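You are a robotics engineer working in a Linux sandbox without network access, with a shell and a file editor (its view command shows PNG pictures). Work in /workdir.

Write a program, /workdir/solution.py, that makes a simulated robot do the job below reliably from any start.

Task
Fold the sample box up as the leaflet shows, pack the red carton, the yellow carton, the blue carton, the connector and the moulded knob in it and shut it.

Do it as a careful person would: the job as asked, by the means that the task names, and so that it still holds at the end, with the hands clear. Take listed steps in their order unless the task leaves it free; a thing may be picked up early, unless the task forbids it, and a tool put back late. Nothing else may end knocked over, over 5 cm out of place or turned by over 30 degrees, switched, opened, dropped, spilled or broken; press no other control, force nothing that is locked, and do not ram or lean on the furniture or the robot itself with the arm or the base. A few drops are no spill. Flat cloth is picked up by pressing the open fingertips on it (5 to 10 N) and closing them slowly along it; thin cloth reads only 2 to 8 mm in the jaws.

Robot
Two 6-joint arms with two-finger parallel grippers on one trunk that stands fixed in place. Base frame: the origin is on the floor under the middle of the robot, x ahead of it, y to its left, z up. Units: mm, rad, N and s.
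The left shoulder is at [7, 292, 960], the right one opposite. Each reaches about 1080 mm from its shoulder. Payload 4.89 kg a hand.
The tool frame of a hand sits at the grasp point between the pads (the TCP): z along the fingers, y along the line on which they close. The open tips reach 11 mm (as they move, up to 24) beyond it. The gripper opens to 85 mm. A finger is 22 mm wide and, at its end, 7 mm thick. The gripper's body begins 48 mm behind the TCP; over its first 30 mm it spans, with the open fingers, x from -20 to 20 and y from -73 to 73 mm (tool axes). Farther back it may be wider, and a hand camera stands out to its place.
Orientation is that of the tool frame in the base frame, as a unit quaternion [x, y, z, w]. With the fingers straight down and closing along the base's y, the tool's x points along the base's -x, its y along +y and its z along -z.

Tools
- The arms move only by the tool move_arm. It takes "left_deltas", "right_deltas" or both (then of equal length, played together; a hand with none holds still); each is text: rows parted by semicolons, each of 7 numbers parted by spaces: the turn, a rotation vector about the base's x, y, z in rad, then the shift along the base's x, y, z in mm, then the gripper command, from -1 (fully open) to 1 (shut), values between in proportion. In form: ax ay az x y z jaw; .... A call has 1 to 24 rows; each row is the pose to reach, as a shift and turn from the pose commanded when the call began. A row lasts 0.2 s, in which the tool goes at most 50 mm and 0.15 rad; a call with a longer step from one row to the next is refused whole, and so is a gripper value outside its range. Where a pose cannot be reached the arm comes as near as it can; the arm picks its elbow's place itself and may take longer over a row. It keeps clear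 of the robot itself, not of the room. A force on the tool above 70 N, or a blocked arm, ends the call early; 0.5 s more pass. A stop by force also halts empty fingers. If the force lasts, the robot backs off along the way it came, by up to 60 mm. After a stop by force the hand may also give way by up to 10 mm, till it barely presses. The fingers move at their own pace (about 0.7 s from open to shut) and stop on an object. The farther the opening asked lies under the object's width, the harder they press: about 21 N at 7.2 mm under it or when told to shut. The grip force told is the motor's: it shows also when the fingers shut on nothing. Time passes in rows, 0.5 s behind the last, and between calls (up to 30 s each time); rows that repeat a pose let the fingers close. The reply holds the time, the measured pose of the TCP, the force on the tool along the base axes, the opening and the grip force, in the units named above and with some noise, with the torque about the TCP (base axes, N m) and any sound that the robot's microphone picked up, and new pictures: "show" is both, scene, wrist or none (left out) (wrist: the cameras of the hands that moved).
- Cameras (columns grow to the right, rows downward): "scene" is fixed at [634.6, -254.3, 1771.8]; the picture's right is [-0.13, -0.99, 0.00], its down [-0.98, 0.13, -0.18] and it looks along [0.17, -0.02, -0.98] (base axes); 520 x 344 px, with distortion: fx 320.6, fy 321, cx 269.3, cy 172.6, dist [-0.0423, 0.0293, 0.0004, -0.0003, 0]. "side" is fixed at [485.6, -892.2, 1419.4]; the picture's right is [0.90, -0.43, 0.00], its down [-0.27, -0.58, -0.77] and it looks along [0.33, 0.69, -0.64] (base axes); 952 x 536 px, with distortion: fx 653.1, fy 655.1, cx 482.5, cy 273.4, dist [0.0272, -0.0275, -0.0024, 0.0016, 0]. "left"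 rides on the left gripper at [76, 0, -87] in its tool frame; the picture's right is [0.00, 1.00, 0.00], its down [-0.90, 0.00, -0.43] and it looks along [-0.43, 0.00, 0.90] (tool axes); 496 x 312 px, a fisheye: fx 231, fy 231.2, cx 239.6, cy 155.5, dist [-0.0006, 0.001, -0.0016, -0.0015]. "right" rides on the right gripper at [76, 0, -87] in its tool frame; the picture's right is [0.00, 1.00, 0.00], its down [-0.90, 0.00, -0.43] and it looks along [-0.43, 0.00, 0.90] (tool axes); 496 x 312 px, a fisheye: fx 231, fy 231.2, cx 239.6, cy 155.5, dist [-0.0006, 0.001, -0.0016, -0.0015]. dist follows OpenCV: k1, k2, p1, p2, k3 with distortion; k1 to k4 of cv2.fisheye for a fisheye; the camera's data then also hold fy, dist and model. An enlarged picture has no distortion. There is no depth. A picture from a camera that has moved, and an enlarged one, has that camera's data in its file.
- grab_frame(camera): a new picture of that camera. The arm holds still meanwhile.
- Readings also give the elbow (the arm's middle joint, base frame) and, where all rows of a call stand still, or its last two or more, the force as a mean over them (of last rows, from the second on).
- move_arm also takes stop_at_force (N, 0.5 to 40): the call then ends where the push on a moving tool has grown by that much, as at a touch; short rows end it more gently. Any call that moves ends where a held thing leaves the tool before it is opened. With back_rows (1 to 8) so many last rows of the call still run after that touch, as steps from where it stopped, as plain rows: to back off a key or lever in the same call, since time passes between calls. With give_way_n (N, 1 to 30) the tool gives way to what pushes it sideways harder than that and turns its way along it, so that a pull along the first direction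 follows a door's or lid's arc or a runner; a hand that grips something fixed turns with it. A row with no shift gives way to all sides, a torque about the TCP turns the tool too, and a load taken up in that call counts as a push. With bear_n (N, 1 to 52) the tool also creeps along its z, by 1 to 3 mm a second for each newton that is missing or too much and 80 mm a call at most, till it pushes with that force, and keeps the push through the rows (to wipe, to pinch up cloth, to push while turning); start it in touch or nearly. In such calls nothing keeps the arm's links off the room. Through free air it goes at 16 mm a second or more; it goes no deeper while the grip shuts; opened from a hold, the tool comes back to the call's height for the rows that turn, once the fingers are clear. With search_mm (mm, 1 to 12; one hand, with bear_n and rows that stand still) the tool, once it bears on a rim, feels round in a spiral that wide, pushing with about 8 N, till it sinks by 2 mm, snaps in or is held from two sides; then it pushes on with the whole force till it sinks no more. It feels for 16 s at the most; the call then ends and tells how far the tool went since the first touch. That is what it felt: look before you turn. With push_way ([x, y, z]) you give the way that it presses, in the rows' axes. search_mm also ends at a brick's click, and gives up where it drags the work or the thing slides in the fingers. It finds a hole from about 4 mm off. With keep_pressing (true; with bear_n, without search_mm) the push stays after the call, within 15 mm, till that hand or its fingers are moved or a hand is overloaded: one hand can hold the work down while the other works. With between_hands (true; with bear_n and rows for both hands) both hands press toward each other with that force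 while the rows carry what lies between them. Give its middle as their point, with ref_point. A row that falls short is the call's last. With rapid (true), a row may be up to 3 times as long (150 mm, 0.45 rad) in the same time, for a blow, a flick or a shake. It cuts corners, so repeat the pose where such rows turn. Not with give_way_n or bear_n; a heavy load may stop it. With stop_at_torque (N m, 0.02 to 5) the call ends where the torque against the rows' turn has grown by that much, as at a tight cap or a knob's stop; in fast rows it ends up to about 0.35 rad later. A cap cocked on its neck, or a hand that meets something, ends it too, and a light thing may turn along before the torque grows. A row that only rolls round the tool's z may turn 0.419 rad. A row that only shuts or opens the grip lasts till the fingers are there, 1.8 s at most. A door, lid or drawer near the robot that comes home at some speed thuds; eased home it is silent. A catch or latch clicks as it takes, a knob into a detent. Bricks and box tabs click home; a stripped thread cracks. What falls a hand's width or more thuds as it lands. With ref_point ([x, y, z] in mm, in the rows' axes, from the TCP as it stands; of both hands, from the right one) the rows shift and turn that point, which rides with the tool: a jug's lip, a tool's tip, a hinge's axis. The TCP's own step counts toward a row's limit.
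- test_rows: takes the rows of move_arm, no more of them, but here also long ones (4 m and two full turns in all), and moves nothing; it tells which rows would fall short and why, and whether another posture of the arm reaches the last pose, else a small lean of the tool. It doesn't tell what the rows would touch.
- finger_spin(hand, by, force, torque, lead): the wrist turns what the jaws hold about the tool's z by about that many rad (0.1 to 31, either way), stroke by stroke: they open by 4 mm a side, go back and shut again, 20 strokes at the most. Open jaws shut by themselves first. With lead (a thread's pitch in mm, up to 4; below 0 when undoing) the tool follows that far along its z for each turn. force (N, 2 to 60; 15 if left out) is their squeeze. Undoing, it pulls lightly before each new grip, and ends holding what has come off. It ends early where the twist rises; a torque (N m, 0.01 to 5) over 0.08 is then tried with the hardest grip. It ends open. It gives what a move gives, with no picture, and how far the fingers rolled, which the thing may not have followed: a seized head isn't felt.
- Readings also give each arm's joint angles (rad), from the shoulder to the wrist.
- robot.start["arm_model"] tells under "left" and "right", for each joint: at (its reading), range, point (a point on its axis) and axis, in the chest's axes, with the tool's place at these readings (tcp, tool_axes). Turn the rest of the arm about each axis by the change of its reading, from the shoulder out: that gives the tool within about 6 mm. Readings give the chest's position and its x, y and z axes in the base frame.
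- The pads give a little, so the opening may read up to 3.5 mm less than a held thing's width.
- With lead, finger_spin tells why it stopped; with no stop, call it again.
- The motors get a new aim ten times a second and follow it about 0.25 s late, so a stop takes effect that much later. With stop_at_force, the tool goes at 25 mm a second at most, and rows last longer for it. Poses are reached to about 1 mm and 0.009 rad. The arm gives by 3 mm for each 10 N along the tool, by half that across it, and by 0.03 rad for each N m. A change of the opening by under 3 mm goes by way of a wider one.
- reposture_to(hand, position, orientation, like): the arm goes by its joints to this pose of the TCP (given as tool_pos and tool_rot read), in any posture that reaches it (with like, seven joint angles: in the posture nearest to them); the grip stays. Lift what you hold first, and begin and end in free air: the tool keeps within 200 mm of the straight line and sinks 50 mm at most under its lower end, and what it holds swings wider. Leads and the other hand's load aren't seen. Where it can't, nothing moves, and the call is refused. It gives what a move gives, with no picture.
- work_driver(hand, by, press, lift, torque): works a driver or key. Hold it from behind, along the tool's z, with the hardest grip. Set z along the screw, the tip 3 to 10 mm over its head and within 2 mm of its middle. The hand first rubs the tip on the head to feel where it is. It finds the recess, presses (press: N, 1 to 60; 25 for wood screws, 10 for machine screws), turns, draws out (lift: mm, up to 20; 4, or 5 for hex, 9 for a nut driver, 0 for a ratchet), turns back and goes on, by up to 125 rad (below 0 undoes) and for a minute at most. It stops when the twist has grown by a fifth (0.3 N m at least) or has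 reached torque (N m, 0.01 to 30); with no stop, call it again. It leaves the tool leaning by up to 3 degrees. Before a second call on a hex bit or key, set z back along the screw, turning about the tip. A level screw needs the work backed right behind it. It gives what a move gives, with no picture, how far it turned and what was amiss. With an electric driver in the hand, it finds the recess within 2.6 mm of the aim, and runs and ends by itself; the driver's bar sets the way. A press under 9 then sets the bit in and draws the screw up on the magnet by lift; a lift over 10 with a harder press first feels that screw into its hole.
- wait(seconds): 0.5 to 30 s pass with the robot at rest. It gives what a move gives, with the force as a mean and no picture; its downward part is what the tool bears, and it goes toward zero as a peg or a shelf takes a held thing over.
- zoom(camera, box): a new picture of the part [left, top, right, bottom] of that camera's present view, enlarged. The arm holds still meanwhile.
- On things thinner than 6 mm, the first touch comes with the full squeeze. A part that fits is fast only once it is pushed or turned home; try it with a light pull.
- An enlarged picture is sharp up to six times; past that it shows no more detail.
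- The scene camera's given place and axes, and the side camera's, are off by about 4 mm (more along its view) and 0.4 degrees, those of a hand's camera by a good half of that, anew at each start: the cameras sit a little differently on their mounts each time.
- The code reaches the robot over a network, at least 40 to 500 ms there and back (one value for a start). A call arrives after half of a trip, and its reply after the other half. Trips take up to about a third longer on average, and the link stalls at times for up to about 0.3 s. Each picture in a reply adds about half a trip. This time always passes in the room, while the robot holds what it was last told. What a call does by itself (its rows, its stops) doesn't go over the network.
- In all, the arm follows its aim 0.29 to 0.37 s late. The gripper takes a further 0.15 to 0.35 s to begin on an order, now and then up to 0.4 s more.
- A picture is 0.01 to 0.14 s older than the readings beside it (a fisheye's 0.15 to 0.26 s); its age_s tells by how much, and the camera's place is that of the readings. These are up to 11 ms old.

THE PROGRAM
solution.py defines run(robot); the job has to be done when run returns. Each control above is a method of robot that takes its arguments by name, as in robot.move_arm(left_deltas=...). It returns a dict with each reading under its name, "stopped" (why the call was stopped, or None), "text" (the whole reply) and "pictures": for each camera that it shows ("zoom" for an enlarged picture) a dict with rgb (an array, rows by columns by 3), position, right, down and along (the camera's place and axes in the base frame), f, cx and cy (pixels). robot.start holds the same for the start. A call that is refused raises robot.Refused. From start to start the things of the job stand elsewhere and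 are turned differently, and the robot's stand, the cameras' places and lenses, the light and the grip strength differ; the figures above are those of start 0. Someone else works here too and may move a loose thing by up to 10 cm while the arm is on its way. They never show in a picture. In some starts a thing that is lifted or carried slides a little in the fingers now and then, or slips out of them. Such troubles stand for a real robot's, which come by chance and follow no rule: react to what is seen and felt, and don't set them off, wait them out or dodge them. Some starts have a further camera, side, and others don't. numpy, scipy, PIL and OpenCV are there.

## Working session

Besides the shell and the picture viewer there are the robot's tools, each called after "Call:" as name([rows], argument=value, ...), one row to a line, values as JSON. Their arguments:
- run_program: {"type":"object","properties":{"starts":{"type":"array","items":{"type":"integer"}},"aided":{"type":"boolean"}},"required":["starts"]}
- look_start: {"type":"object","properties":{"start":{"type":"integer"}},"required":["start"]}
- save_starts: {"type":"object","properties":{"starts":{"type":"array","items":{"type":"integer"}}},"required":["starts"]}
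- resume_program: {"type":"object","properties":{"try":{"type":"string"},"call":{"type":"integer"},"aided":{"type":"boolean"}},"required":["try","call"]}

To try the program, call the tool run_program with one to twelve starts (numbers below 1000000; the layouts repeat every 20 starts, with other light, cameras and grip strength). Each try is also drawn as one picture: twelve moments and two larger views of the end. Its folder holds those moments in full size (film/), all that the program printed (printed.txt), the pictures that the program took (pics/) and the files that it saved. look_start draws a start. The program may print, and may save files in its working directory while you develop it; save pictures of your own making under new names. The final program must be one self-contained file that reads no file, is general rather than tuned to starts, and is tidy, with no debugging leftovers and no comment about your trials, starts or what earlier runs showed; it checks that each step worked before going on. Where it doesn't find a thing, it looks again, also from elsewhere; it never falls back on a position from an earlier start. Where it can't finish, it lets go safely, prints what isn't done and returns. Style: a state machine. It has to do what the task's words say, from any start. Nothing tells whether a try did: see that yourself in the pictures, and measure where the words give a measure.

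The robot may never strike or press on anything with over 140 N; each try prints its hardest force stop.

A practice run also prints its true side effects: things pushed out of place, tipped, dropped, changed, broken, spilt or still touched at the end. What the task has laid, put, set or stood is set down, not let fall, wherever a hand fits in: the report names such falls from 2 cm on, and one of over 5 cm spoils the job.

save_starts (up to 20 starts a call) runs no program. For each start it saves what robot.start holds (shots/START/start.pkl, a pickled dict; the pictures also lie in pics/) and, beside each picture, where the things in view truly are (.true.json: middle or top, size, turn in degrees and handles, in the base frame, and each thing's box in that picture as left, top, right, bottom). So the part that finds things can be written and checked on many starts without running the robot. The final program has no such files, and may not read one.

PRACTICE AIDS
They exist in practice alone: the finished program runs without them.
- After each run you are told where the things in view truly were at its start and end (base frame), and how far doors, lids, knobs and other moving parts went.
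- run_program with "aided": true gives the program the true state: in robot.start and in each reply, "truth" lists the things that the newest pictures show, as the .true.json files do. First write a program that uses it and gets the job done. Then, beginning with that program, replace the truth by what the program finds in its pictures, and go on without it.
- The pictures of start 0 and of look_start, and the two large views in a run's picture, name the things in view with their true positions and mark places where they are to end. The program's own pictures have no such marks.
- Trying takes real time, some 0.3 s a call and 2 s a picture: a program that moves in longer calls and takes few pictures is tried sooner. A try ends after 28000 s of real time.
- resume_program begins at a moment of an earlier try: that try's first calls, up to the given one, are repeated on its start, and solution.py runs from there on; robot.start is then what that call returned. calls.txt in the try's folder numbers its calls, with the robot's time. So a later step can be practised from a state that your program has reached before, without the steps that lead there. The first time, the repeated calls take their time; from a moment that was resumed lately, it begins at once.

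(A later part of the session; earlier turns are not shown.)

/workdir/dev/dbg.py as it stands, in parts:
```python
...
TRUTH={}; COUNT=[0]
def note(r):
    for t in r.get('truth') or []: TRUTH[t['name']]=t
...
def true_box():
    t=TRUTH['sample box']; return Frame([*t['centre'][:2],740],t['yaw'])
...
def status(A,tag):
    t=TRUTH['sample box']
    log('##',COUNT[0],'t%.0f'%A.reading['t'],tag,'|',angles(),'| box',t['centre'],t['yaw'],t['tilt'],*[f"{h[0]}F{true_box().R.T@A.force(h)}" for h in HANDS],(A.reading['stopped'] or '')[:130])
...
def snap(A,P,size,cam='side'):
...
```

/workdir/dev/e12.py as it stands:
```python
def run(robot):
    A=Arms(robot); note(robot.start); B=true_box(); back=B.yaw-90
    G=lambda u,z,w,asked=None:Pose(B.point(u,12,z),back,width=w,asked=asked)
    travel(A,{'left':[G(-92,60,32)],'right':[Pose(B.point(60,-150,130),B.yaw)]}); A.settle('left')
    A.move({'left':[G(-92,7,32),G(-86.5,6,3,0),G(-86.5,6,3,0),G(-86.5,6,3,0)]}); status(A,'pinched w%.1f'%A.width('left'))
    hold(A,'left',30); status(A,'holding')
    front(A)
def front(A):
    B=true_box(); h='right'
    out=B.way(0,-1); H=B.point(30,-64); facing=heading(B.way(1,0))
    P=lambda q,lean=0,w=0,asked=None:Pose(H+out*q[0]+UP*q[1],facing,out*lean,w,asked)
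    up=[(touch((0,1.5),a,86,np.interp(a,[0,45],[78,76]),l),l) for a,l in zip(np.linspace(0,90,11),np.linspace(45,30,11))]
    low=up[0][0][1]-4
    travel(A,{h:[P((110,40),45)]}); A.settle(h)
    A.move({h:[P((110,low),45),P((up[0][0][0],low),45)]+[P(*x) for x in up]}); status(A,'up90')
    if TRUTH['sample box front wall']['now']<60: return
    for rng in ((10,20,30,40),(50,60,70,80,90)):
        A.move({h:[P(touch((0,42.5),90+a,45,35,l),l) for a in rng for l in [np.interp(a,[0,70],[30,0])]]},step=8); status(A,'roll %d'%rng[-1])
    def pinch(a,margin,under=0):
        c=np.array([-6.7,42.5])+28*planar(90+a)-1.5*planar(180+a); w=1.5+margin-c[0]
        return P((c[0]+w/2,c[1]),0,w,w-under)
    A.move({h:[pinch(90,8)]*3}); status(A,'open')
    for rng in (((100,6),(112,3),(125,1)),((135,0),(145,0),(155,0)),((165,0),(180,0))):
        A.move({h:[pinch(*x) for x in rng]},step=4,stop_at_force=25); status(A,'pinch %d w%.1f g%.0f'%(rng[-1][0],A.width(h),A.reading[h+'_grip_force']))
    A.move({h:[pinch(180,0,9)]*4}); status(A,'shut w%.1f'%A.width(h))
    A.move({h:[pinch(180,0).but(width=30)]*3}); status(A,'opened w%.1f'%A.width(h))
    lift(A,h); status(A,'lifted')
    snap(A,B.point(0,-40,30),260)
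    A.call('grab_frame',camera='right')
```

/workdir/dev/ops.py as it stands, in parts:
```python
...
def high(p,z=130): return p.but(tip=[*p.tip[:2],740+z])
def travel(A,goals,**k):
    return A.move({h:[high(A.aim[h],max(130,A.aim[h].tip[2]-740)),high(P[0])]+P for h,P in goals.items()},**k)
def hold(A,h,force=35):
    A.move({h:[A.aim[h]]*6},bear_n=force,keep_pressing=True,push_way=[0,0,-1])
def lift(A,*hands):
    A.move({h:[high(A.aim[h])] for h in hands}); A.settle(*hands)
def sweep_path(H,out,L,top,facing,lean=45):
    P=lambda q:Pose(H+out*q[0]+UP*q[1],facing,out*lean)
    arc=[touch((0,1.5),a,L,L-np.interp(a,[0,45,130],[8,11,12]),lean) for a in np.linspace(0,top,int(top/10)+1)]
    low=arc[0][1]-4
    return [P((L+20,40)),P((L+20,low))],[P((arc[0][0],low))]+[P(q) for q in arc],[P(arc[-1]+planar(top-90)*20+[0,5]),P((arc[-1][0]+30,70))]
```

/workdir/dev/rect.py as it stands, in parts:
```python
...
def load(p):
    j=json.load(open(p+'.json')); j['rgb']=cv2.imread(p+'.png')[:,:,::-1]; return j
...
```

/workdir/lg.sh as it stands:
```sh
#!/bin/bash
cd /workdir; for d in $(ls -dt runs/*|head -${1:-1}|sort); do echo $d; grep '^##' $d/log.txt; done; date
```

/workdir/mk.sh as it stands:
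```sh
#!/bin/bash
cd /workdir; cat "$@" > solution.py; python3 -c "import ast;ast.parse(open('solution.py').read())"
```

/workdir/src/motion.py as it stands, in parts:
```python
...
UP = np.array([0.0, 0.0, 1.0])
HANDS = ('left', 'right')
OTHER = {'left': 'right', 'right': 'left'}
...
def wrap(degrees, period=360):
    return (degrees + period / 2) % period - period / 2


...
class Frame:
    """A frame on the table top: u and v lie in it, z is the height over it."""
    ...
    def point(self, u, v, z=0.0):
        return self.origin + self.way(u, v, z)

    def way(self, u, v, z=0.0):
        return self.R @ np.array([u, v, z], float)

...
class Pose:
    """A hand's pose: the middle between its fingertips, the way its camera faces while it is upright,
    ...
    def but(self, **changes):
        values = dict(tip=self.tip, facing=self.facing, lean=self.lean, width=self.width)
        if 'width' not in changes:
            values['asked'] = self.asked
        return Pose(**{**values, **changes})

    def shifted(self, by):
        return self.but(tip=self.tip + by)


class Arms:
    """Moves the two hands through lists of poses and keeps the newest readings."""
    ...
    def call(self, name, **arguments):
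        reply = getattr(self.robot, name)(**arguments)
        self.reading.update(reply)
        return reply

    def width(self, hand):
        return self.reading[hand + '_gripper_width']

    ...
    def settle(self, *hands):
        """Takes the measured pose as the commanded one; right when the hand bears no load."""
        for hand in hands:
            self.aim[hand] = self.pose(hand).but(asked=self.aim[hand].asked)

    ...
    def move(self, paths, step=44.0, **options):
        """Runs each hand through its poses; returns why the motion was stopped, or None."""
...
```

Call:
resume_program(try="020_start8", call=33, aided=true)

```text
start 8: the program ran to its end; ended at 132 s after 17 calls; force stops 0; side effects: sb box left side is still touched; picture: runs/021_start8/film.png
truly, at the start (base frame, mm): sample box middle [744.0, -184.0, 741.0], turned -94.0 degrees; red carton middle [942.0, -517.0, 748.0], turned -93.0 degrees; sample box inside top [745.0, -184.0, 743.0], turned -94.0 degrees; yellow carton middle [650.0, -349.0, 748.0], turned -66.0 degrees; blue carton middle [853.0, -366.0, 748.0], turned -17.0 degrees; connector middle [943.0, -33.0, 748.0], turned 4.0 degrees; moulded knob middle [761.0, 34.0, 748.0], turned 83.0 degrees; sample box left front ear middle [665.0, -71.0, 741.0], turned to -0.0 degrees (shut 90.0, open 0.0); sample box right front ear middle [650.0, -285.0, 741.0], turned to -0.0 degrees (shut 90.0, open 0.0); sample box left side middle [752.0, -77.0, 741.0], turned to 0.0 degrees (shut 90.0, open 0.0); sample box inner wall middle [612.0, -175.0, 741.0], turned to 0.0 degrees (shut 90.0, open 0.0); sample box wall top middle [635.0, -176.0, 741.0], turned to -0.0 degrees (shut 90.0, open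 0.0); sample box right side middle [736.0, -291.0, 741.0], turned to 0.0 degrees (shut 90.0, open 0.0); sample box front wall middle [659.0, -178.0, 741.0], turned to -0.0 degrees (shut 90.0, open 0.0); sample box right back ear middle [820.0, -297.0, 741.0], turned to 0.0 degrees (shut 90.0, open 0.0); sample box left back ear middle [835.0, -84.0, 741.0], turned to 0.0 degrees (shut 90.0, open 0.0)
truly, at the end (base frame, mm): sample box middle [686.0, -180.0, 741.0], turned -93.0 degrees; red carton middle [942.0, -517.0, 748.0], turned -93.0 degrees; sample box inside top [687.0, -180.0, 743.0], turned -93.0 degrees; yellow carton middle [650.0, -349.0, 748.0], turned -66.0 degrees; blue carton middle [853.0, -366.0, 748.0], turned -17.0 degrees; connector middle [943.0, -33.0, 748.0], turned 4.0 degrees; moulded knob middle [761.0, 34.0, 748.0], turned 83.0 degrees; sample box left side middle [691.0, -93.0, 762.0], turned to 89.7 degrees (shut 90.0, open 0.0); sample box left back ear middle [754.0, -120.0, 762.0], turned to 79.8 degrees (shut 90.0, open 0.0); sample box left front ear middle [627.0, -115.0, 762.0], turned to 86.7 degrees (shut 90.0, open 0.0); sample box inner wall middle [612.0, -175.0, 792.0], turned to 67.3 degrees (shut 90.0, open 0.0); sample box back wall middle [770.0, -184.0, 742.0], turned to 0.6 degrees (shut 90.0, open 0.0); sample box wall top middle [596.0, -175.0, 777.0], turned to 26.8 degrees (shut 90.0, open 0.0); sample box front wall middle [609.0, -175.0, 758.0], turned to 51.4 degrees (shut 90.0, open 0.0); sample box right front ear middle [617.0, -241.0, 766.0], turned to 80.7 degrees (shut 90.0, open 0.0); sample box right side middle [681.0, -270.0, 762.0], turned to 79.9 degrees (shut 90.0, open 0.0)
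truly, parts that move: sample box left front ear turns from 90 (shut) to 0 (open) degrees: -0 at the start, -6.3 to 144.3 on the way, 86.7 at the end; sample box right front ear turns from 90 (shut) to 0 (open) degrees: -0 at the start, -5.4 to 142.6 on the way, 80.7 at the end; sample box left side turns from 90 (shut) to 0 (open) degrees: 0 at the start, 0 to 137.2 on the way, 89.7 at the end; sample box inner wall turns from 90 (shut) to 0 (open) degrees: 0 at the start, 0 to 121.9 on the way, 67.3 at the end; sample box wall top turns from 90 (shut) to 0 (open) degrees: -0 at the start, -0.1 to 57.2 on the way, 26.8 at the end; sample box right side turns from 90 (shut) to 0 (open) degrees: 0 at the start, 0 to 136.9 on the way, 79.9 at the end; sample box front wall turns from 90 (shut) to 0 (open) degrees: -0 at the start, -1.2 to 91.7 on the way, 51.4 at the end; sample box right back ear turns from 90 (shut) to 0 (open) degrees: 0 at the start, -5.3 to 144.7 on the way, 80.6 at the end
```

```bash
cd /workdir; ./lg.sh; d=$(ls -dt runs/*|head -1); grep -i -E 'click|sound|heard|reach' $d/log.txt; ls $d/pics
```

```text
runs/021_start8
## 2 t105 pinched w3.0 | Ls90 Rs76 LF80 RF80 LB80 RB81 | box [684.0, -178.0, 741.0] -93.0 0 lF[0.3 0.4 0.5] rF[ 0.5 -0.1  0.1] 
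## 3 t107 holding | Ls90 Rs76 LF80 RF80 LB80 RB81 | box [684.0, -178.0, 741.0] -93.0 0 lF[-5.2 -8.6 30.1] rF[ 0.4 -0.1  0. ] 
## 5 t114 up90 | Ls92 Rs75 LF89 RF87 LB80 RB81 fw82 wt8 iw7 | box [686.0, -179.0, 744.0] -93.0 2 lF[-3.2 -5.4 29. ] rF[-0.5 -2.1 -1.1] 
## 6 t116 roll 40 | Ls90 Rs75 LF106 RF94 LB80 RB81 fw92 wt18 iw13 | box [686.0, -179.0, 742.0] -93.0 0 lF[-1.7 -3.5 28. ] rF[ 0.6 -4.3  0.5] 
## 7 t118 roll 90 | Ls90 Rs76 LF113 RF95 LB80 RB81 fw92 wt21 iw70 | box [687.0, -179.0, 741.0] -92.0 0 lF[-0.1 -2.3 29.3] rF[ 0.9 -4.4 11.5] 
## 8 t120 open | Ls90 Rs78 LF90 RF94 LB80 RB81 fw91 wt26 iw72 | box [686.0, -180.0, 741.0] -93.0 0 lF[-1.2 -2.7 30.8] rF[-0.2  0.7  4.5] 
## 9 t122 pinch 125 w36.1 g8 | Ls90 Rs80 LF90 RF89 LB80 RB81 fw88 wt21 iw97 | box [686.0, -180.0, 741.0] -93.0 0 lF[-1.  -3.1 30.5] rF[ 1.1  2.  17.2] 
## 10 t124 pinch 155 w24.5 g11 | Ls90 Rs82 LF91 RF92 LB80 RB81 fw91 wt25 iw104 | box [686.0, -180.0, 741.0] -93.0 0 lF[-1.  -1.6 30.3] rF[ 1.8 -0.1 32.3] 
## 11 t126 pinch 180 w18.9 g27 | Ls90 Rs84 LF90 RF89 LB80 RB81 fw89 wt35 iw115 | box [686.0, -180.0, 741.0] -93.0 0 lF[-1.4 -2.9 31. ] rF[ 0.7  9.9 24. ] 
## 12 t128 shut w9.3 | Ls90 Rs87 LF90 RF90 LB80 RB81 fw91 wt57 iw122 | box [686.0, -180.0, 741.0] -93.0 0 lF[-0.7 -3.1 31.3] rF[ 1.5  2.6 14. ] 
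## 13 t129 opened w30.1 | Ls90 Rs87 LF90 RF89 LB80 RB81 fw89 wt47 iw115 | box [686.0, -180.0, 741.0] -93.0 0 lF[-1.1 -4.2 31.2] rF[0.6 2.9 3.1] 
## 14 t132 lifted | Ls90 Rs80 LF87 RF81 LB80 RB81 fw51 wt27 iw67 | box [686.0, -180.0, 741.0] -93.0 0 lF[-1.5 -3.4 31.4] rF[ 0.8  0.3 -1.4] 
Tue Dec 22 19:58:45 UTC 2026
067_side.json
067_side.png
068_zoom.json
068_zoom.png
069_right.json
069_right.png
```

```bash
cd /workdir; python3 - <<'E'
import json,glob
seen={}
for f in glob.glob('shots/*/pics/*.true.json'):
    d=json.load(open(f)); d=d if isinstance(d,list) else d.get('things',d)
    for t in d:
        if t['name'].startswith('sample') and t['name'] not in seen: seen[t['name']]=t
for t in seen.values(): print({k:v for k,v in t.items() if k not in('box','centre')})
E
```

```text
{'name': 'sample box', 'size': [173.0, 128.0, 3.0], 'yaw': -106.0, 'tilt': 0, 'foot_top_z': [740.0, 743.0]}
{'name': 'sample box inside', 'top': [719.0, -215.0, 743.0], 'size': [146.0, 91.0], 'yaw': -106.0}
{'name': 'sample box right front ear', 'handles': [[588.0, -285.0, 741.0]], 'moves': 'turns', 'axis': [0.27, 0.96, 0.0], 'pivot': [630.0, -302.0, 741.0], 'now': -0.0, 'shut_open': [90.0, 0.0]}
{'name': 'sample box right side', 'moves': 'turns', 'axis': [-0.96, 0.27, 0.0], 'pivot': [694.0, -298.0, 741.0], 'now': 0.0, 'shut_open': [90.0, 0.0]}
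{'name': 'sample box inner wall', 'handles': [[579.0, -175.0, 741.0]], 'moves': 'turns', 'axis': [0.27, 0.96, 0.0], 'pivot': [610.0, -184.0, 741.0], 'now': -0.0, 'shut_open': [90.0, 0.0]}
{'name': 'sample box wall top', 'moves': 'turns', 'axis': [0.27, 0.96, 0.0], 'pivot': [616.0, -186.0, 741.0], 'now': -0.0, 'shut_open': [90.0, 0.0]}
{'name': 'sample box left front ear', 'handles': [[642.0, -91.0, 741.0]], 'moves': 'turns', 'axis': [0.27, 0.96, 0.0], 'pivot': [688.0, -94.0, 741.0], 'now': -0.0, 'shut_open': [90.0, 0.0]}
{'name': 'sample box front wall', 'moves': 'turns', 'axis': [0.27, 0.96, 0.0], 'pivot': [656.0, -197.0, 741.0], 'now': -0.0, 'shut_open': [90.0, 0.0]}
{'name': 'sample box right back ear', 'handles': [[787.0, -341.0, 741.0]], 'moves': 'turns', 'axis': [-0.27, -0.96, 0.0], 'pivot': [747.0, -335.0, 741.0], 'now': 0.0, 'shut_open': [90.0, 0.0]}
{'name': 'sample box left side', 'moves': 'turns', 'axis': [0.96, -0.27, 0.0], 'pivot': [741.0, -131.0, 741.0], 'now': 0.0, 'shut_open': [90.0, 0.0]}
{'name': 'sample box left back ear', 'handles': [[852.0, -93.0, 741.0]], 'moves': 'turns', 'axis': [-0.07, -1.0, 0.0], 'pivot': [812.0, -81.0, 741.0], 'now': 0.0, 'shut_open': [90.0, 0.0]}
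{'name': 'sample box left lid wing', 'handles': [[860.0, 4.0, 741.0]], 'moves': 'turns', 'axis': [0.91, 0.42, 0.0], 'pivot': [860.0, -24.0, 741.0], 'now': 0.0, 'shut_open': [90.0, 0.0]}
{'name': 'sample box right lid wing', 'handles': [[939.0, -325.0, 741.0]], 'moves': 'turns', 'axis': [-0.99, 0.14, 0.0], 'pivot': [931.0, -299.0, 741.0], 'now': 0.0, 'shut_open': [90.0, 0.0]}
{'name': 'sample box back wall', 'moves': 'turns', 'axis': [-0.14, -0.99, 0.0], 'pivot': [843.0, -204.0, 741.0], 'now': -0.0, 'shut_open': [90.0, 0.0]}
```

View /workdir/runs/021_start8/pics/068_zoom.png

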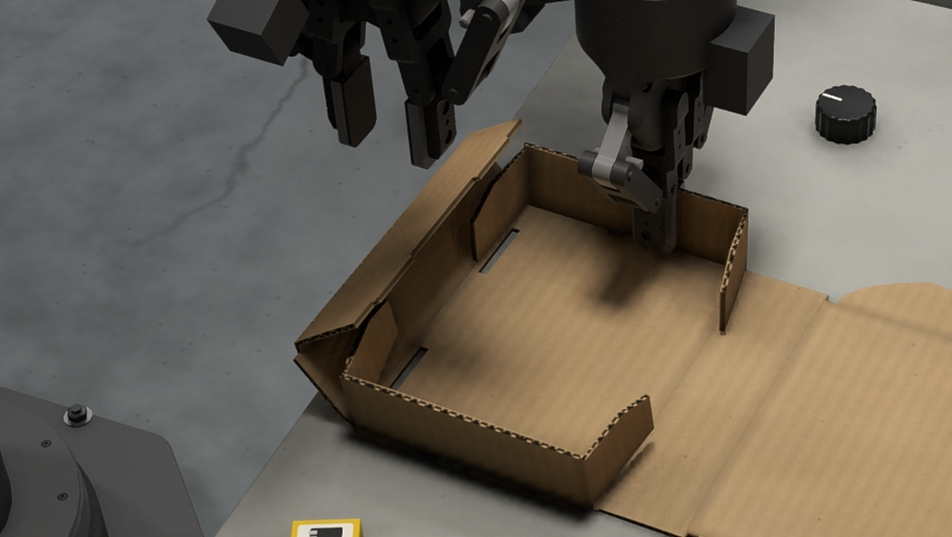

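View /workdir/pics/rect0.png

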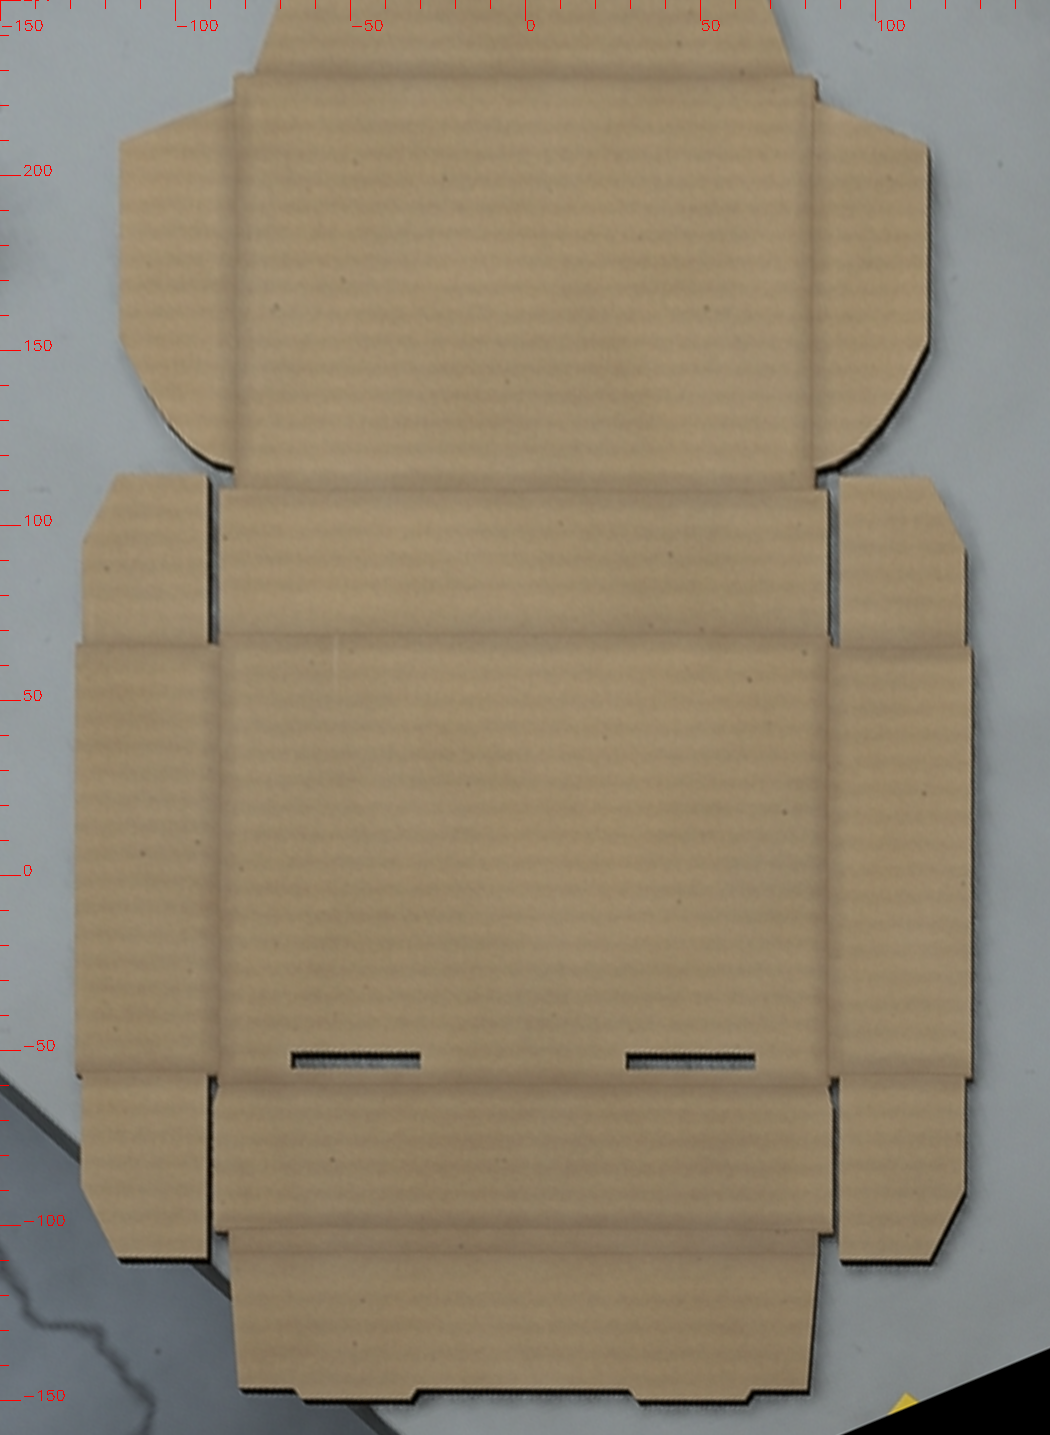

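```bash
cd /workdir; python3 - <<'E'
s=open('dev/e12.py').read()
s=s.replace("Pose(B.point(u,12,z),back,width=w,asked=asked)","Pose(B.point(u,12,z),back,B.way(-2.5,0),width=w,asked=asked)")
s=s[:s.index("    A.move({h:[pinch(180,0).but(width=30)]*3})")]+'''    g=pinch(180,0,9)
    A.move({h:[g.shifted(-UP*10)]},step=3,stop_at_force=30); status(A,'down')
    if TRUTH['sample box wall top']['now']<85:
        A.move({'left':[A.aim['left'].but(width=25)]*3}); lift(A,'left'); status(A,'left off')
        T=lambda z:Pose(B.point(-50,-60,z),B.yaw-90,B.way(-30,0))
        travel(A,{'left':[T(60)]}); A.settle('left')
        A.move({'left':[T(30)]},stop_at_force=30); status(A,'top pressed')
        lift(A,'left'); status(A,'left off')
    A.move({h:[A.aim[h].but(width=30)]*3}); status(A,'opened w%.1f'%A.width(h))
    lift(A,h); status(A,'lifted')
    snap(A,B.point(0,-40,30),260)
'''
open('dev/e12.py','w').write(s)
E
./mk.sh src/motion.py dev/dbg.py dev/ops.py dev/e12.py
```

```text
(no output)
```

Call:
resume_program(try="020_start8", call=33, aided=true)

```text
start 8: the program ran to its end; ended at 145 s after 22 calls; force stops 0; side effects: none; picture: runs/022_start8/film.png
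truly, at the start (base frame, mm): sample box middle [744.0, -184.0, 741.0], turned -94.0 degrees; red carton middle [942.0, -517.0, 748.0], turned -93.0 degrees; sample box inside top [745.0, -184.0, 743.0], turned -94.0 degrees; yellow carton middle [650.0, -349.0, 748.0], turned -66.0 degrees; blue carton middle [853.0, -366.0, 748.0], turned -17.0 degrees; connector middle [943.0, -33.0, 748.0], turned 4.0 degrees; moulded knob middle [761.0, 34.0, 748.0], turned 83.0 degrees; sample box left front ear middle [665.0, -71.0, 741.0], turned to -0.0 degrees (shut 90.0, open 0.0); sample box right front ear middle [650.0, -285.0, 741.0], turned to -0.0 degrees (shut 90.0, open 0.0); sample box left side middle [752.0, -77.0, 741.0], turned to 0.0 degrees (shut 90.0, open 0.0); sample box inner wall middle [612.0, -175.0, 741.0], turned to 0.0 degrees (shut 90.0, open 0.0); sample box wall top middle [635.0, -176.0, 741.0], turned to -0.0 degrees (shut 90.0, open 0.0); sample box right side middle [736.0, -291.0, 741.0], turned to 0.0 degrees (shut 90.0, open 0.0); sample box front wall middle [659.0, -178.0, 741.0], turned to -0.0 degrees (shut 90.0, open 0.0); sample box right back ear middle [820.0, -297.0, 741.0], turned to 0.0 degrees (shut 90.0, open 0.0); sample box left back ear middle [835.0, -84.0, 741.0], turned to 0.0 degrees (shut 90.0, open 0.0)
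truly, at the end (base frame, mm): sample box middle [686.0, -179.0, 742.0], turned -93.0 degrees; red carton middle [942.0, -517.0, 748.0], turned -93.0 degrees; sample box inside top [687.0, -179.0, 743.0], turned -93.0 degrees; yellow carton middle [650.0, -349.0, 748.0], turned -66.0 degrees; blue carton middle [853.0, -366.0, 748.0], turned -17.0 degrees; connector middle [943.0, -33.0, 748.0], turned 4.0 degrees; moulded knob middle [761.0, 34.0, 748.0], turned 83.0 degrees; sample box wall top middle [625.0, -176.0, 783.0], turned to 80.6 degrees (shut 90.0, open 0.0); sample box left front ear middle [628.0, -115.0, 763.0], turned to 89.5 degrees (shut 90.0, open 0.0); sample box inner wall middle [628.0, -176.0, 763.0], turned to 98.3 degrees (shut 90.0, open 0.0); sample box front wall middle [621.0, -176.0, 762.0], turned to 89.3 degrees (shut 90.0, open 0.0); sample box right front ear middle [621.0, -237.0, 763.0], turned to 89.5 degrees (shut 90.0, open 0.0); sample box left side middle [690.0, -92.0, 762.0], turned to 88.7 degrees (shut 90.0, open 0.0); sample box right side middle [681.0, -266.0, 762.0], turned to 88.7 degrees (shut 90.0, open 0.0); sample box left back ear middle [754.0, -119.0, 762.0], turned to 79.8 degrees (shut 90.0, open 0.0); sample box right back ear middle [747.0, -247.0, 762.0], turned to 80.5 degrees (shut 90.0, open 0.0)
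truly, parts that move: sample box left front ear turns from 90 (shut) to 0 (open) degrees: -0 at the start, -0 to 113 on the way, 89.5 at the end; sample box right front ear turns from 90 (shut) to 0 (open) degrees: -0 at the start, -0 to 95.3 on the way, 89.5 at the end; sample box left side turns from 90 (shut) to 0 (open) degrees: 0 at the start, 0 to 90 on the way, 88.7 at the end; sample box inner wall turns from 90 (shut) to 0 (open) degrees: 0 at the start, 0 to 122.1 on the way, 98.3 at the end; sample box wall top turns from 90 (shut) to 0 (open) degrees: -0 at the start, -0.1 to 82.7 on the way, 80.6 at the end; sample box right side turns from 90 (shut) to 0 (open) degrees: 0 at the start, 0 to 88.7 on the way, 88.7 at the end; sample box front wall turns from 90 (shut) to 0 (open) degrees: -0 at the start, -0 to 91.7 on the way, 89.3 at the end; sample box right back ear turns from 90 (shut) to 0 (open) degrees: 0 at the start, 0 to 80.6 on the way, 80.5 at the end
```

```bash
cd /workdir; ./lg.sh; d=$(ls -dt runs/*|head -1); grep -i -E 'click|sound|heard|reach' $d/log.txt; ls $d/pics
```

```text
runs/022_start8
## 2 t105 pinched w2.7 | Ls88 Rs76 LF80 RF80 LB80 RB81 | box [684.0, -178.0, 741.0] -93.0 0 lF[-0.1 -0.1  1.1] rF[ 0.2  0.4 -0.2] 
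## 3 t107 holding | Ls88 Rs76 LF80 RF80 LB80 RB81 | box [684.0, -178.0, 741.0] -93.0 0 lF[-4.4 -6.4 28.6] rF[-0.7 -0.3  0.1] 
## 5 t114 up90 | Ls90 Rs75 LF89 RF87 LB80 RB81 fw82 wt8 iw6 | box [686.0, -179.0, 745.0] -93.0 3 lF[-3.1 -4.7 29.5] rF[-0.7 -1.  -0.4] 
## 6 t117 roll 40 | Ls89 Rs75 LF108 RF95 LB80 RB81 fw92 wt20 iw12 | box [686.0, -179.0, 744.0] -92.0 2 lF[-2.9 -2.6 28.8] rF[ 1.6 -5.1  0.6] 
## 7 t119 roll 90 | Ls87 Rs76 LF113 RF95 LB80 RB81 fw92 wt21 iw70 | box [687.0, -179.0, 741.0] -92.0 0 lF[-1.6 -1.6 27.4] rF[-0.  -4.4 11.5] 
## 8 t120 open | Ls87 Rs78 LF90 RF94 LB80 RB81 fw91 wt27 iw70 | box [686.0, -179.0, 741.0] -93.0 0 lF[-0.8 -3.5 27.4] rF[-0.6  0.6  3.3] 
## 9 t122 pinch 125 w36.1 g9 | Ls87 Rs79 LF89 RF89 LB80 RB81 fw88 wt21 iw95 | box [686.0, -179.0, 741.0] -93.0 0 lF[-0.9 -2.  28.2] rF[ 1.   1.4 18.6] 
## 10 t124 pinch 155 w24.3 g13 | Ls87 Rs81 LF90 RF92 LB80 RB81 fw91 wt24 iw104 | box [686.0, -179.0, 741.0] -93.0 0 lF[-1.  -3.7 30.8] rF[ 1.7  0.1 34.4] 
## 11 t126 pinch 180 w19.4 g28 | Ls87 Rs84 LF90 RF89 LB80 RB81 fw89 wt33 iw115 | box [686.0, -179.0, 741.0] -93.0 0 lF[-1.4 -3.1 31.3] rF[ 0.9  8.5 24.1] 
## 12 t128 shut w9.0 | Ls87 Rs87 LF90 RF90 LB80 RB81 fw91 wt57 iw122 | box [686.0, -179.0, 741.0] -93.0 0 lF[-0.8 -2.8 30.4] rF[ 0.6  1.5 14.3] 
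## 13 t130 down | Ls88 Rs87 LF90 RF90 LB80 RB81 fw91 wt60 iw120 | box [686.0, -179.0, 741.0] -93.0 0 lF[ 0.5 -2.4 29.9] rF[ 1.9 -1.6 28.7] 
## 15 t134 left off | Ls88 Rs88 LF90 RF90 LB80 RB81 fw91 wt61 iw119 | box [686.0, -179.0, 742.0] -93.0 0 lF[ 0.  -0.5 -0.2] rF[ 1.3 -2.6 27.8] 
## 17 t139 top pressed | Ls89 Rs89 LF90 RF90 LB80 RB81 fw90 wt82 iw99 | box [686.0, -179.0, 742.0] -93.0 1 lF[-1.1  0.4 27.5] rF[-0.7 -0.8 21.4] 
## 18 t140 left off | Ls89 Rs89 LF90 RF90 LB80 RB81 fw90 wt83 iw98 | box [686.0, -179.0, 742.0] -93.0 0 lF[-0.4  0.3 -0.4] rF[-0.5 -1.7 21.9] 
## 19 t143 opened w30.0 | Ls89 Rs89 LF90 RF90 LB80 RB80 fw89 wt81 iw98 | box [686.0, -179.0, 742.0] -93.0 0 lF[0.6 0.  0.2] rF[ 0.3 -0.1  0.4] 
## 20 t144 lifted | Ls89 Rs89 LF90 RF90 LB80 RB80 fw89 wt81 iw98 | box [686.0, -179.0, 742.0] -93.0 0 lF[ 0.  -0.8 -0.2] rF[-0.1 -0.  -0.6] 
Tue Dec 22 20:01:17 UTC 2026
17 move t 138.8 l p[ 628.1 -125.7  784.6] F[ 0.5  1.1 27.5] w0.3 q6 25  heard: click, click
075_side.json
075_side.png
076_zoom.json
076_zoom.png
```

```bash
cd /workdir
tail -4 runs/022_start8/calls.txt
cat > dev/e13.py <<'E'
def run(robot):
    A=Arms(robot); note(robot.start); XF=591; B=true_box(); h='right'
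    goal=Frame([XF+165,-170,740],90)
    G=lambda F,z,w,asked=None,tilt=0:Pose(F.point(0,-60.7,z),F.yaw,F.way(0,-tilt),w,asked)
    A.move({'left':[Pose([560,230,960],180)]})
    travel(A,{h:[G(B,60,30)]}); A.settle(h)
    A.move({h:[G(B,12,30)]+[G(B,12,9,0)]*3}); status(A,'pinched w%.1f'%A.width(h))
    pivot=B.point(0,37); end=goal.point(0,37); path=[G(B,40,9,0,4)]
    for k in np.linspace(0,1,9)[1:]:
        yaw=B.yaw+(wrap(goal.yaw-B.yaw+180)-180)*k; F=Frame(pivot+(end-pivot)*k,yaw); F=Frame(F.point(0,-37),yaw)
        path.append(G(F,40,9,0,4))
    A.move({h:path}); status(A,'turned')
    A.move({h:[G(goal,16,9,0),G(goal,11.5,9,0)]+[G(goal,11.5,30)]*2},step=10); lift(A,h); status(A,'down')
    def holder(B,s): return Pose(B.point(25*s,146,9),B.yaw+90,B.way(25*s,0))
    for h,s in (('left',1),('right',-1)):
        B=true_box()
        pre,arc,post=sweep_path(B.point(81.8*s,193),B.way(s,0),33,160,B.yaw+90)
        travel(A,{OTHER[h]:[holder(B,-s)],h:pre[:1]}); hold(A,OTHER[h],40); A.settle(h)
        A.move({h:pre[1:]+arc})
        A.call('wait',seconds=3); status(A,'wing held')
        A.move({h:arc[::-3][1:4]+[high(arc[::-3][3],70)]}); status(A,'wing free')
        if s==1: lift(A,*HANDS)
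    B=true_box()
    pre,arc,post=sweep_path(B.point(-25,225),B.way(0,1),33,172,B.yaw+180,40)
    travel(A,{h:pre[:1]}); A.settle(h)
    A.move({h:pre[1:]+arc})
    A.call('wait',seconds=4); status(A,'tuck held')
    A.move({h:arc[::-3][1:4]+[high(arc[::-3][3],70)]}); status(A,'tuck free')
    lift(A,*HANDS); status(A,'done')
    snap(A,B.point(0,100,30),360)
E
./mk.sh src/motion.py dev/dbg.py dev/ops.py dev/e13.py
```

```text
52 142.6 s move_arm
53 144.0 s move_arm
54 144.2 s grab_frame
55 144.4 s zoom
```

```bash
cd /workdir && ls && cat mk.sh lg.sh && cat src/motion.py
```

```text
dev
lg.sh
mk.sh
pics
runs
shots
solution.py
src
start0
summ.py
#!/bin/bash
cd /workdir; cat "$@" > solution.py; python3 -c "import ast;ast.parse(open('solution.py').read())"
#!/bin/bash
cd /workdir; for d in $(ls -dt runs/*|head -${1:-1}|sort); do echo $d; grep '^##' $d/log.txt; done; date
import numpy as np
import cv2
from scipy import ndimage, optimize
from scipy.spatial.transform import Rotation

UP = np.array([0.0, 0.0, 1.0])
HANDS = ('left', 'right')
OTHER = {'left': 'right', 'right': 'left'}


class Failed(Exception):
    """A step could not be done."""


def unit(v):
    v = np.asarray(v, float)
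    return v / np.linalg.norm(v)


def turn(axis, degrees):
    return Rotation.from_rotvec(unit(axis) * np.radians(degrees)).as_matrix()


def wrap(degrees, period=360):
    return (degrees + period / 2) % period - period / 2


def heading(v):
    return np.degrees(np.arctan2(v[1], v[0]))


def planar(degrees):
    return np.array([np.cos(np.radians(degrees)), np.sin(np.radians(degrees))])


def tip_length(width):
    """How far the fingertips reach beyond the TCP at this opening."""
    return float(np.interp(width, [0, 10, 20, 40, 60, 75, 85], [24, 24, 23.7, 22, 18.5, 14.5, 11]))


class Frame:
    """A frame on the table top: u and v lie in it, z is the height over it."""

    def __init__(self, origin, yaw):
        self.origin, self.yaw, self.R = np.array(origin, float), yaw, turn(UP, yaw)

    def point(self, u, v, z=0.0):
        return self.origin + self.way(u, v, z)

    def way(self, u, v, z=0.0):
        return self.R @ np.array([u, v, z], float)

    def local(self, p):
        return (np.asarray(p, float) - self.origin) @ self.R


class Pose:
    """A hand's pose: the middle between its fingertips, the way its camera faces while it is upright,
    the lean of its body (a level vector, in degrees), its opening and the opening asked of it."""

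    def __init__(self, tip, facing, lean=(0, 0, 0), width=0.0, asked=None):
        self.tip, self.facing, self.lean = np.array(tip, float), facing, np.array(lean, float)
        self.width, self.asked = width, width if asked is None else asked

    @classmethod
    def measured(cls, tcp, R, width):
        body = -R[:, 2]
        level = body * [1, 1, 0]
        lean = level / max(np.linalg.norm(level), 1e-9) * np.degrees(np.arccos(np.clip(body[2], -1, 1)))
        tilt = Rotation.from_rotvec(np.radians(np.cross(UP, lean))).as_matrix()
        return cls(tcp + R[:, 2] * tip_length(width), heading(tilt.T @ R[:, 0]), lean, width)

    @property
    def R(self):
        x = np.array([*planar(self.facing), 0])
        tilt = Rotation.from_rotvec(np.radians(np.cross(UP, self.lean))).as_matrix()
        return tilt @ np.stack([x, np.cross(-UP, x), -UP], 1)

    @property
    def tcp(self):
        return self.tip - self.R[:, 2] * tip_length(self.width)

    def but(self, **changes):
        values = dict(tip=self.tip, facing=self.facing, lean=self.lean, width=self.width)
        if 'width' not in changes:
            values['asked'] = self.asked
        return Pose(**{**values, **changes})

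    def shifted(self, by):
        return self.but(tip=self.tip + by)


class Arms:
    """Moves the two hands through lists of poses and keeps the newest readings."""

    def __init__(self, robot):
        self.robot, self.reading = robot, dict(robot.start)
        chest, axes = np.array(robot.start['chest position']), np.array(robot.start['chest axes'])
        self.base = {h: chest + robot.start['arm_model'][h]['point'][0] @ axes for h in HANDS} \
            if 'arm_model' in robot.start else {'left': np.array([60, 420, 960.]), 'right': np.array([60, -420, 960.])}
        self.aim = {}
        for hand in HANDS:
            width = self.width(hand)
            self.aim[hand] = self.pose(hand, 0.0 if width < 3 else min(width, 85.0))

    def call(self, name, **arguments):
        reply = getattr(self.robot, name)(**arguments)
        self.reading.update(reply)
        return reply

    def width(self, hand):
        return self.reading[hand + '_gripper_width']

    def force(self, hand):
        return np.array(self.reading[hand + '_wrist_force'], float)

    def pose(self, hand, width=None):
        R = Rotation.from_quat(self.reading[hand + '_tool_rot']).as_matrix()
        width = self.aim[hand].width if width is None else width
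        return Pose.measured(np.array(self.reading[hand + '_tool_pos'], float), R, width)

    def settle(self, *hands):
        """Takes the measured pose as the commanded one; right when the hand bears no load."""
        for hand in hands:
            self.aim[hand] = self.pose(hand).but(asked=self.aim[hand].asked)

    def roll(self, hand, pose):
        """The wrist's roll: zero when the camera faces the arm's own base."""
        return wrap(pose.facing - heading(self.base[hand] - pose.tip))

    def reach(self, hand, pose):
        """The distance of the wrist from the shoulder."""
        return np.linalg.norm(pose.tcp - 242 * pose.R[:, 2] - self.base[hand])

    def rows_between(self, hand, a, b, step):
        swing = wrap(heading(self.base[hand] - b.tip) - heading(self.base[hand] - a.tip))
        spin = self.roll(hand, b) - self.roll(hand, a) + swing
        angle = np.radians(np.hypot(spin, np.linalg.norm(b.lean - a.lean)) * 1.1)
        n = max(1, int(np.ceil(max(np.linalg.norm(b.tcp - a.tcp) / step, angle / 0.145))))
        mix = lambda p, q, k: p + (q - p) * k / n
        return [Pose(mix(a.tip, b.tip, k), mix(a.facing, a.facing + spin, k), mix(a.lean, b.lean, k),
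                     mix(a.width, b.width, k), b.asked) for k in range(1, n + 1)]

    def move(self, paths, step=44.0, **options):
        """Runs each hand through its poses; returns why the motion was stopped, or None."""
        rows = {}
        for hand, poses in paths.items():
            rows[hand] = []
            for a, b in zip([self.aim[hand]] + poses, poses):
                rows[hand] += self.rows_between(hand, a, b, step)
        count = max(len(r) for r in rows.values())
        for first in range(0, count, 24):
            batch = {h: [r[min(k, len(r) - 1)] for k in range(first, min(count, first + 24))]
                     for h, r in rows.items()}
            deltas = {h + '_deltas': '; '.join(self.row(h, p) for p in r) for h, r in batch.items()}
            reply = self.call('move_arm', **deltas, **options)
            stopped = reply['stopped'] or ('out of reach' if 'out of reach' in reply['text'] else None)
            self.aim.update({h: r[-1] for h, r in batch.items()})
            if stopped:
                self.settle(*paths)
                return stopped
        return None

    def row(self, hand, pose):
        start = self.aim[hand]
        jaw = np.clip(1 - 2 * pose.asked / 85, -1, 1)
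        values = [*Rotation.from_matrix(pose.R @ start.R.T).as_rotvec(), *(pose.tcp - start.tcp), jaw]
        return ' '.join('%.5f' % x for x in values)
```

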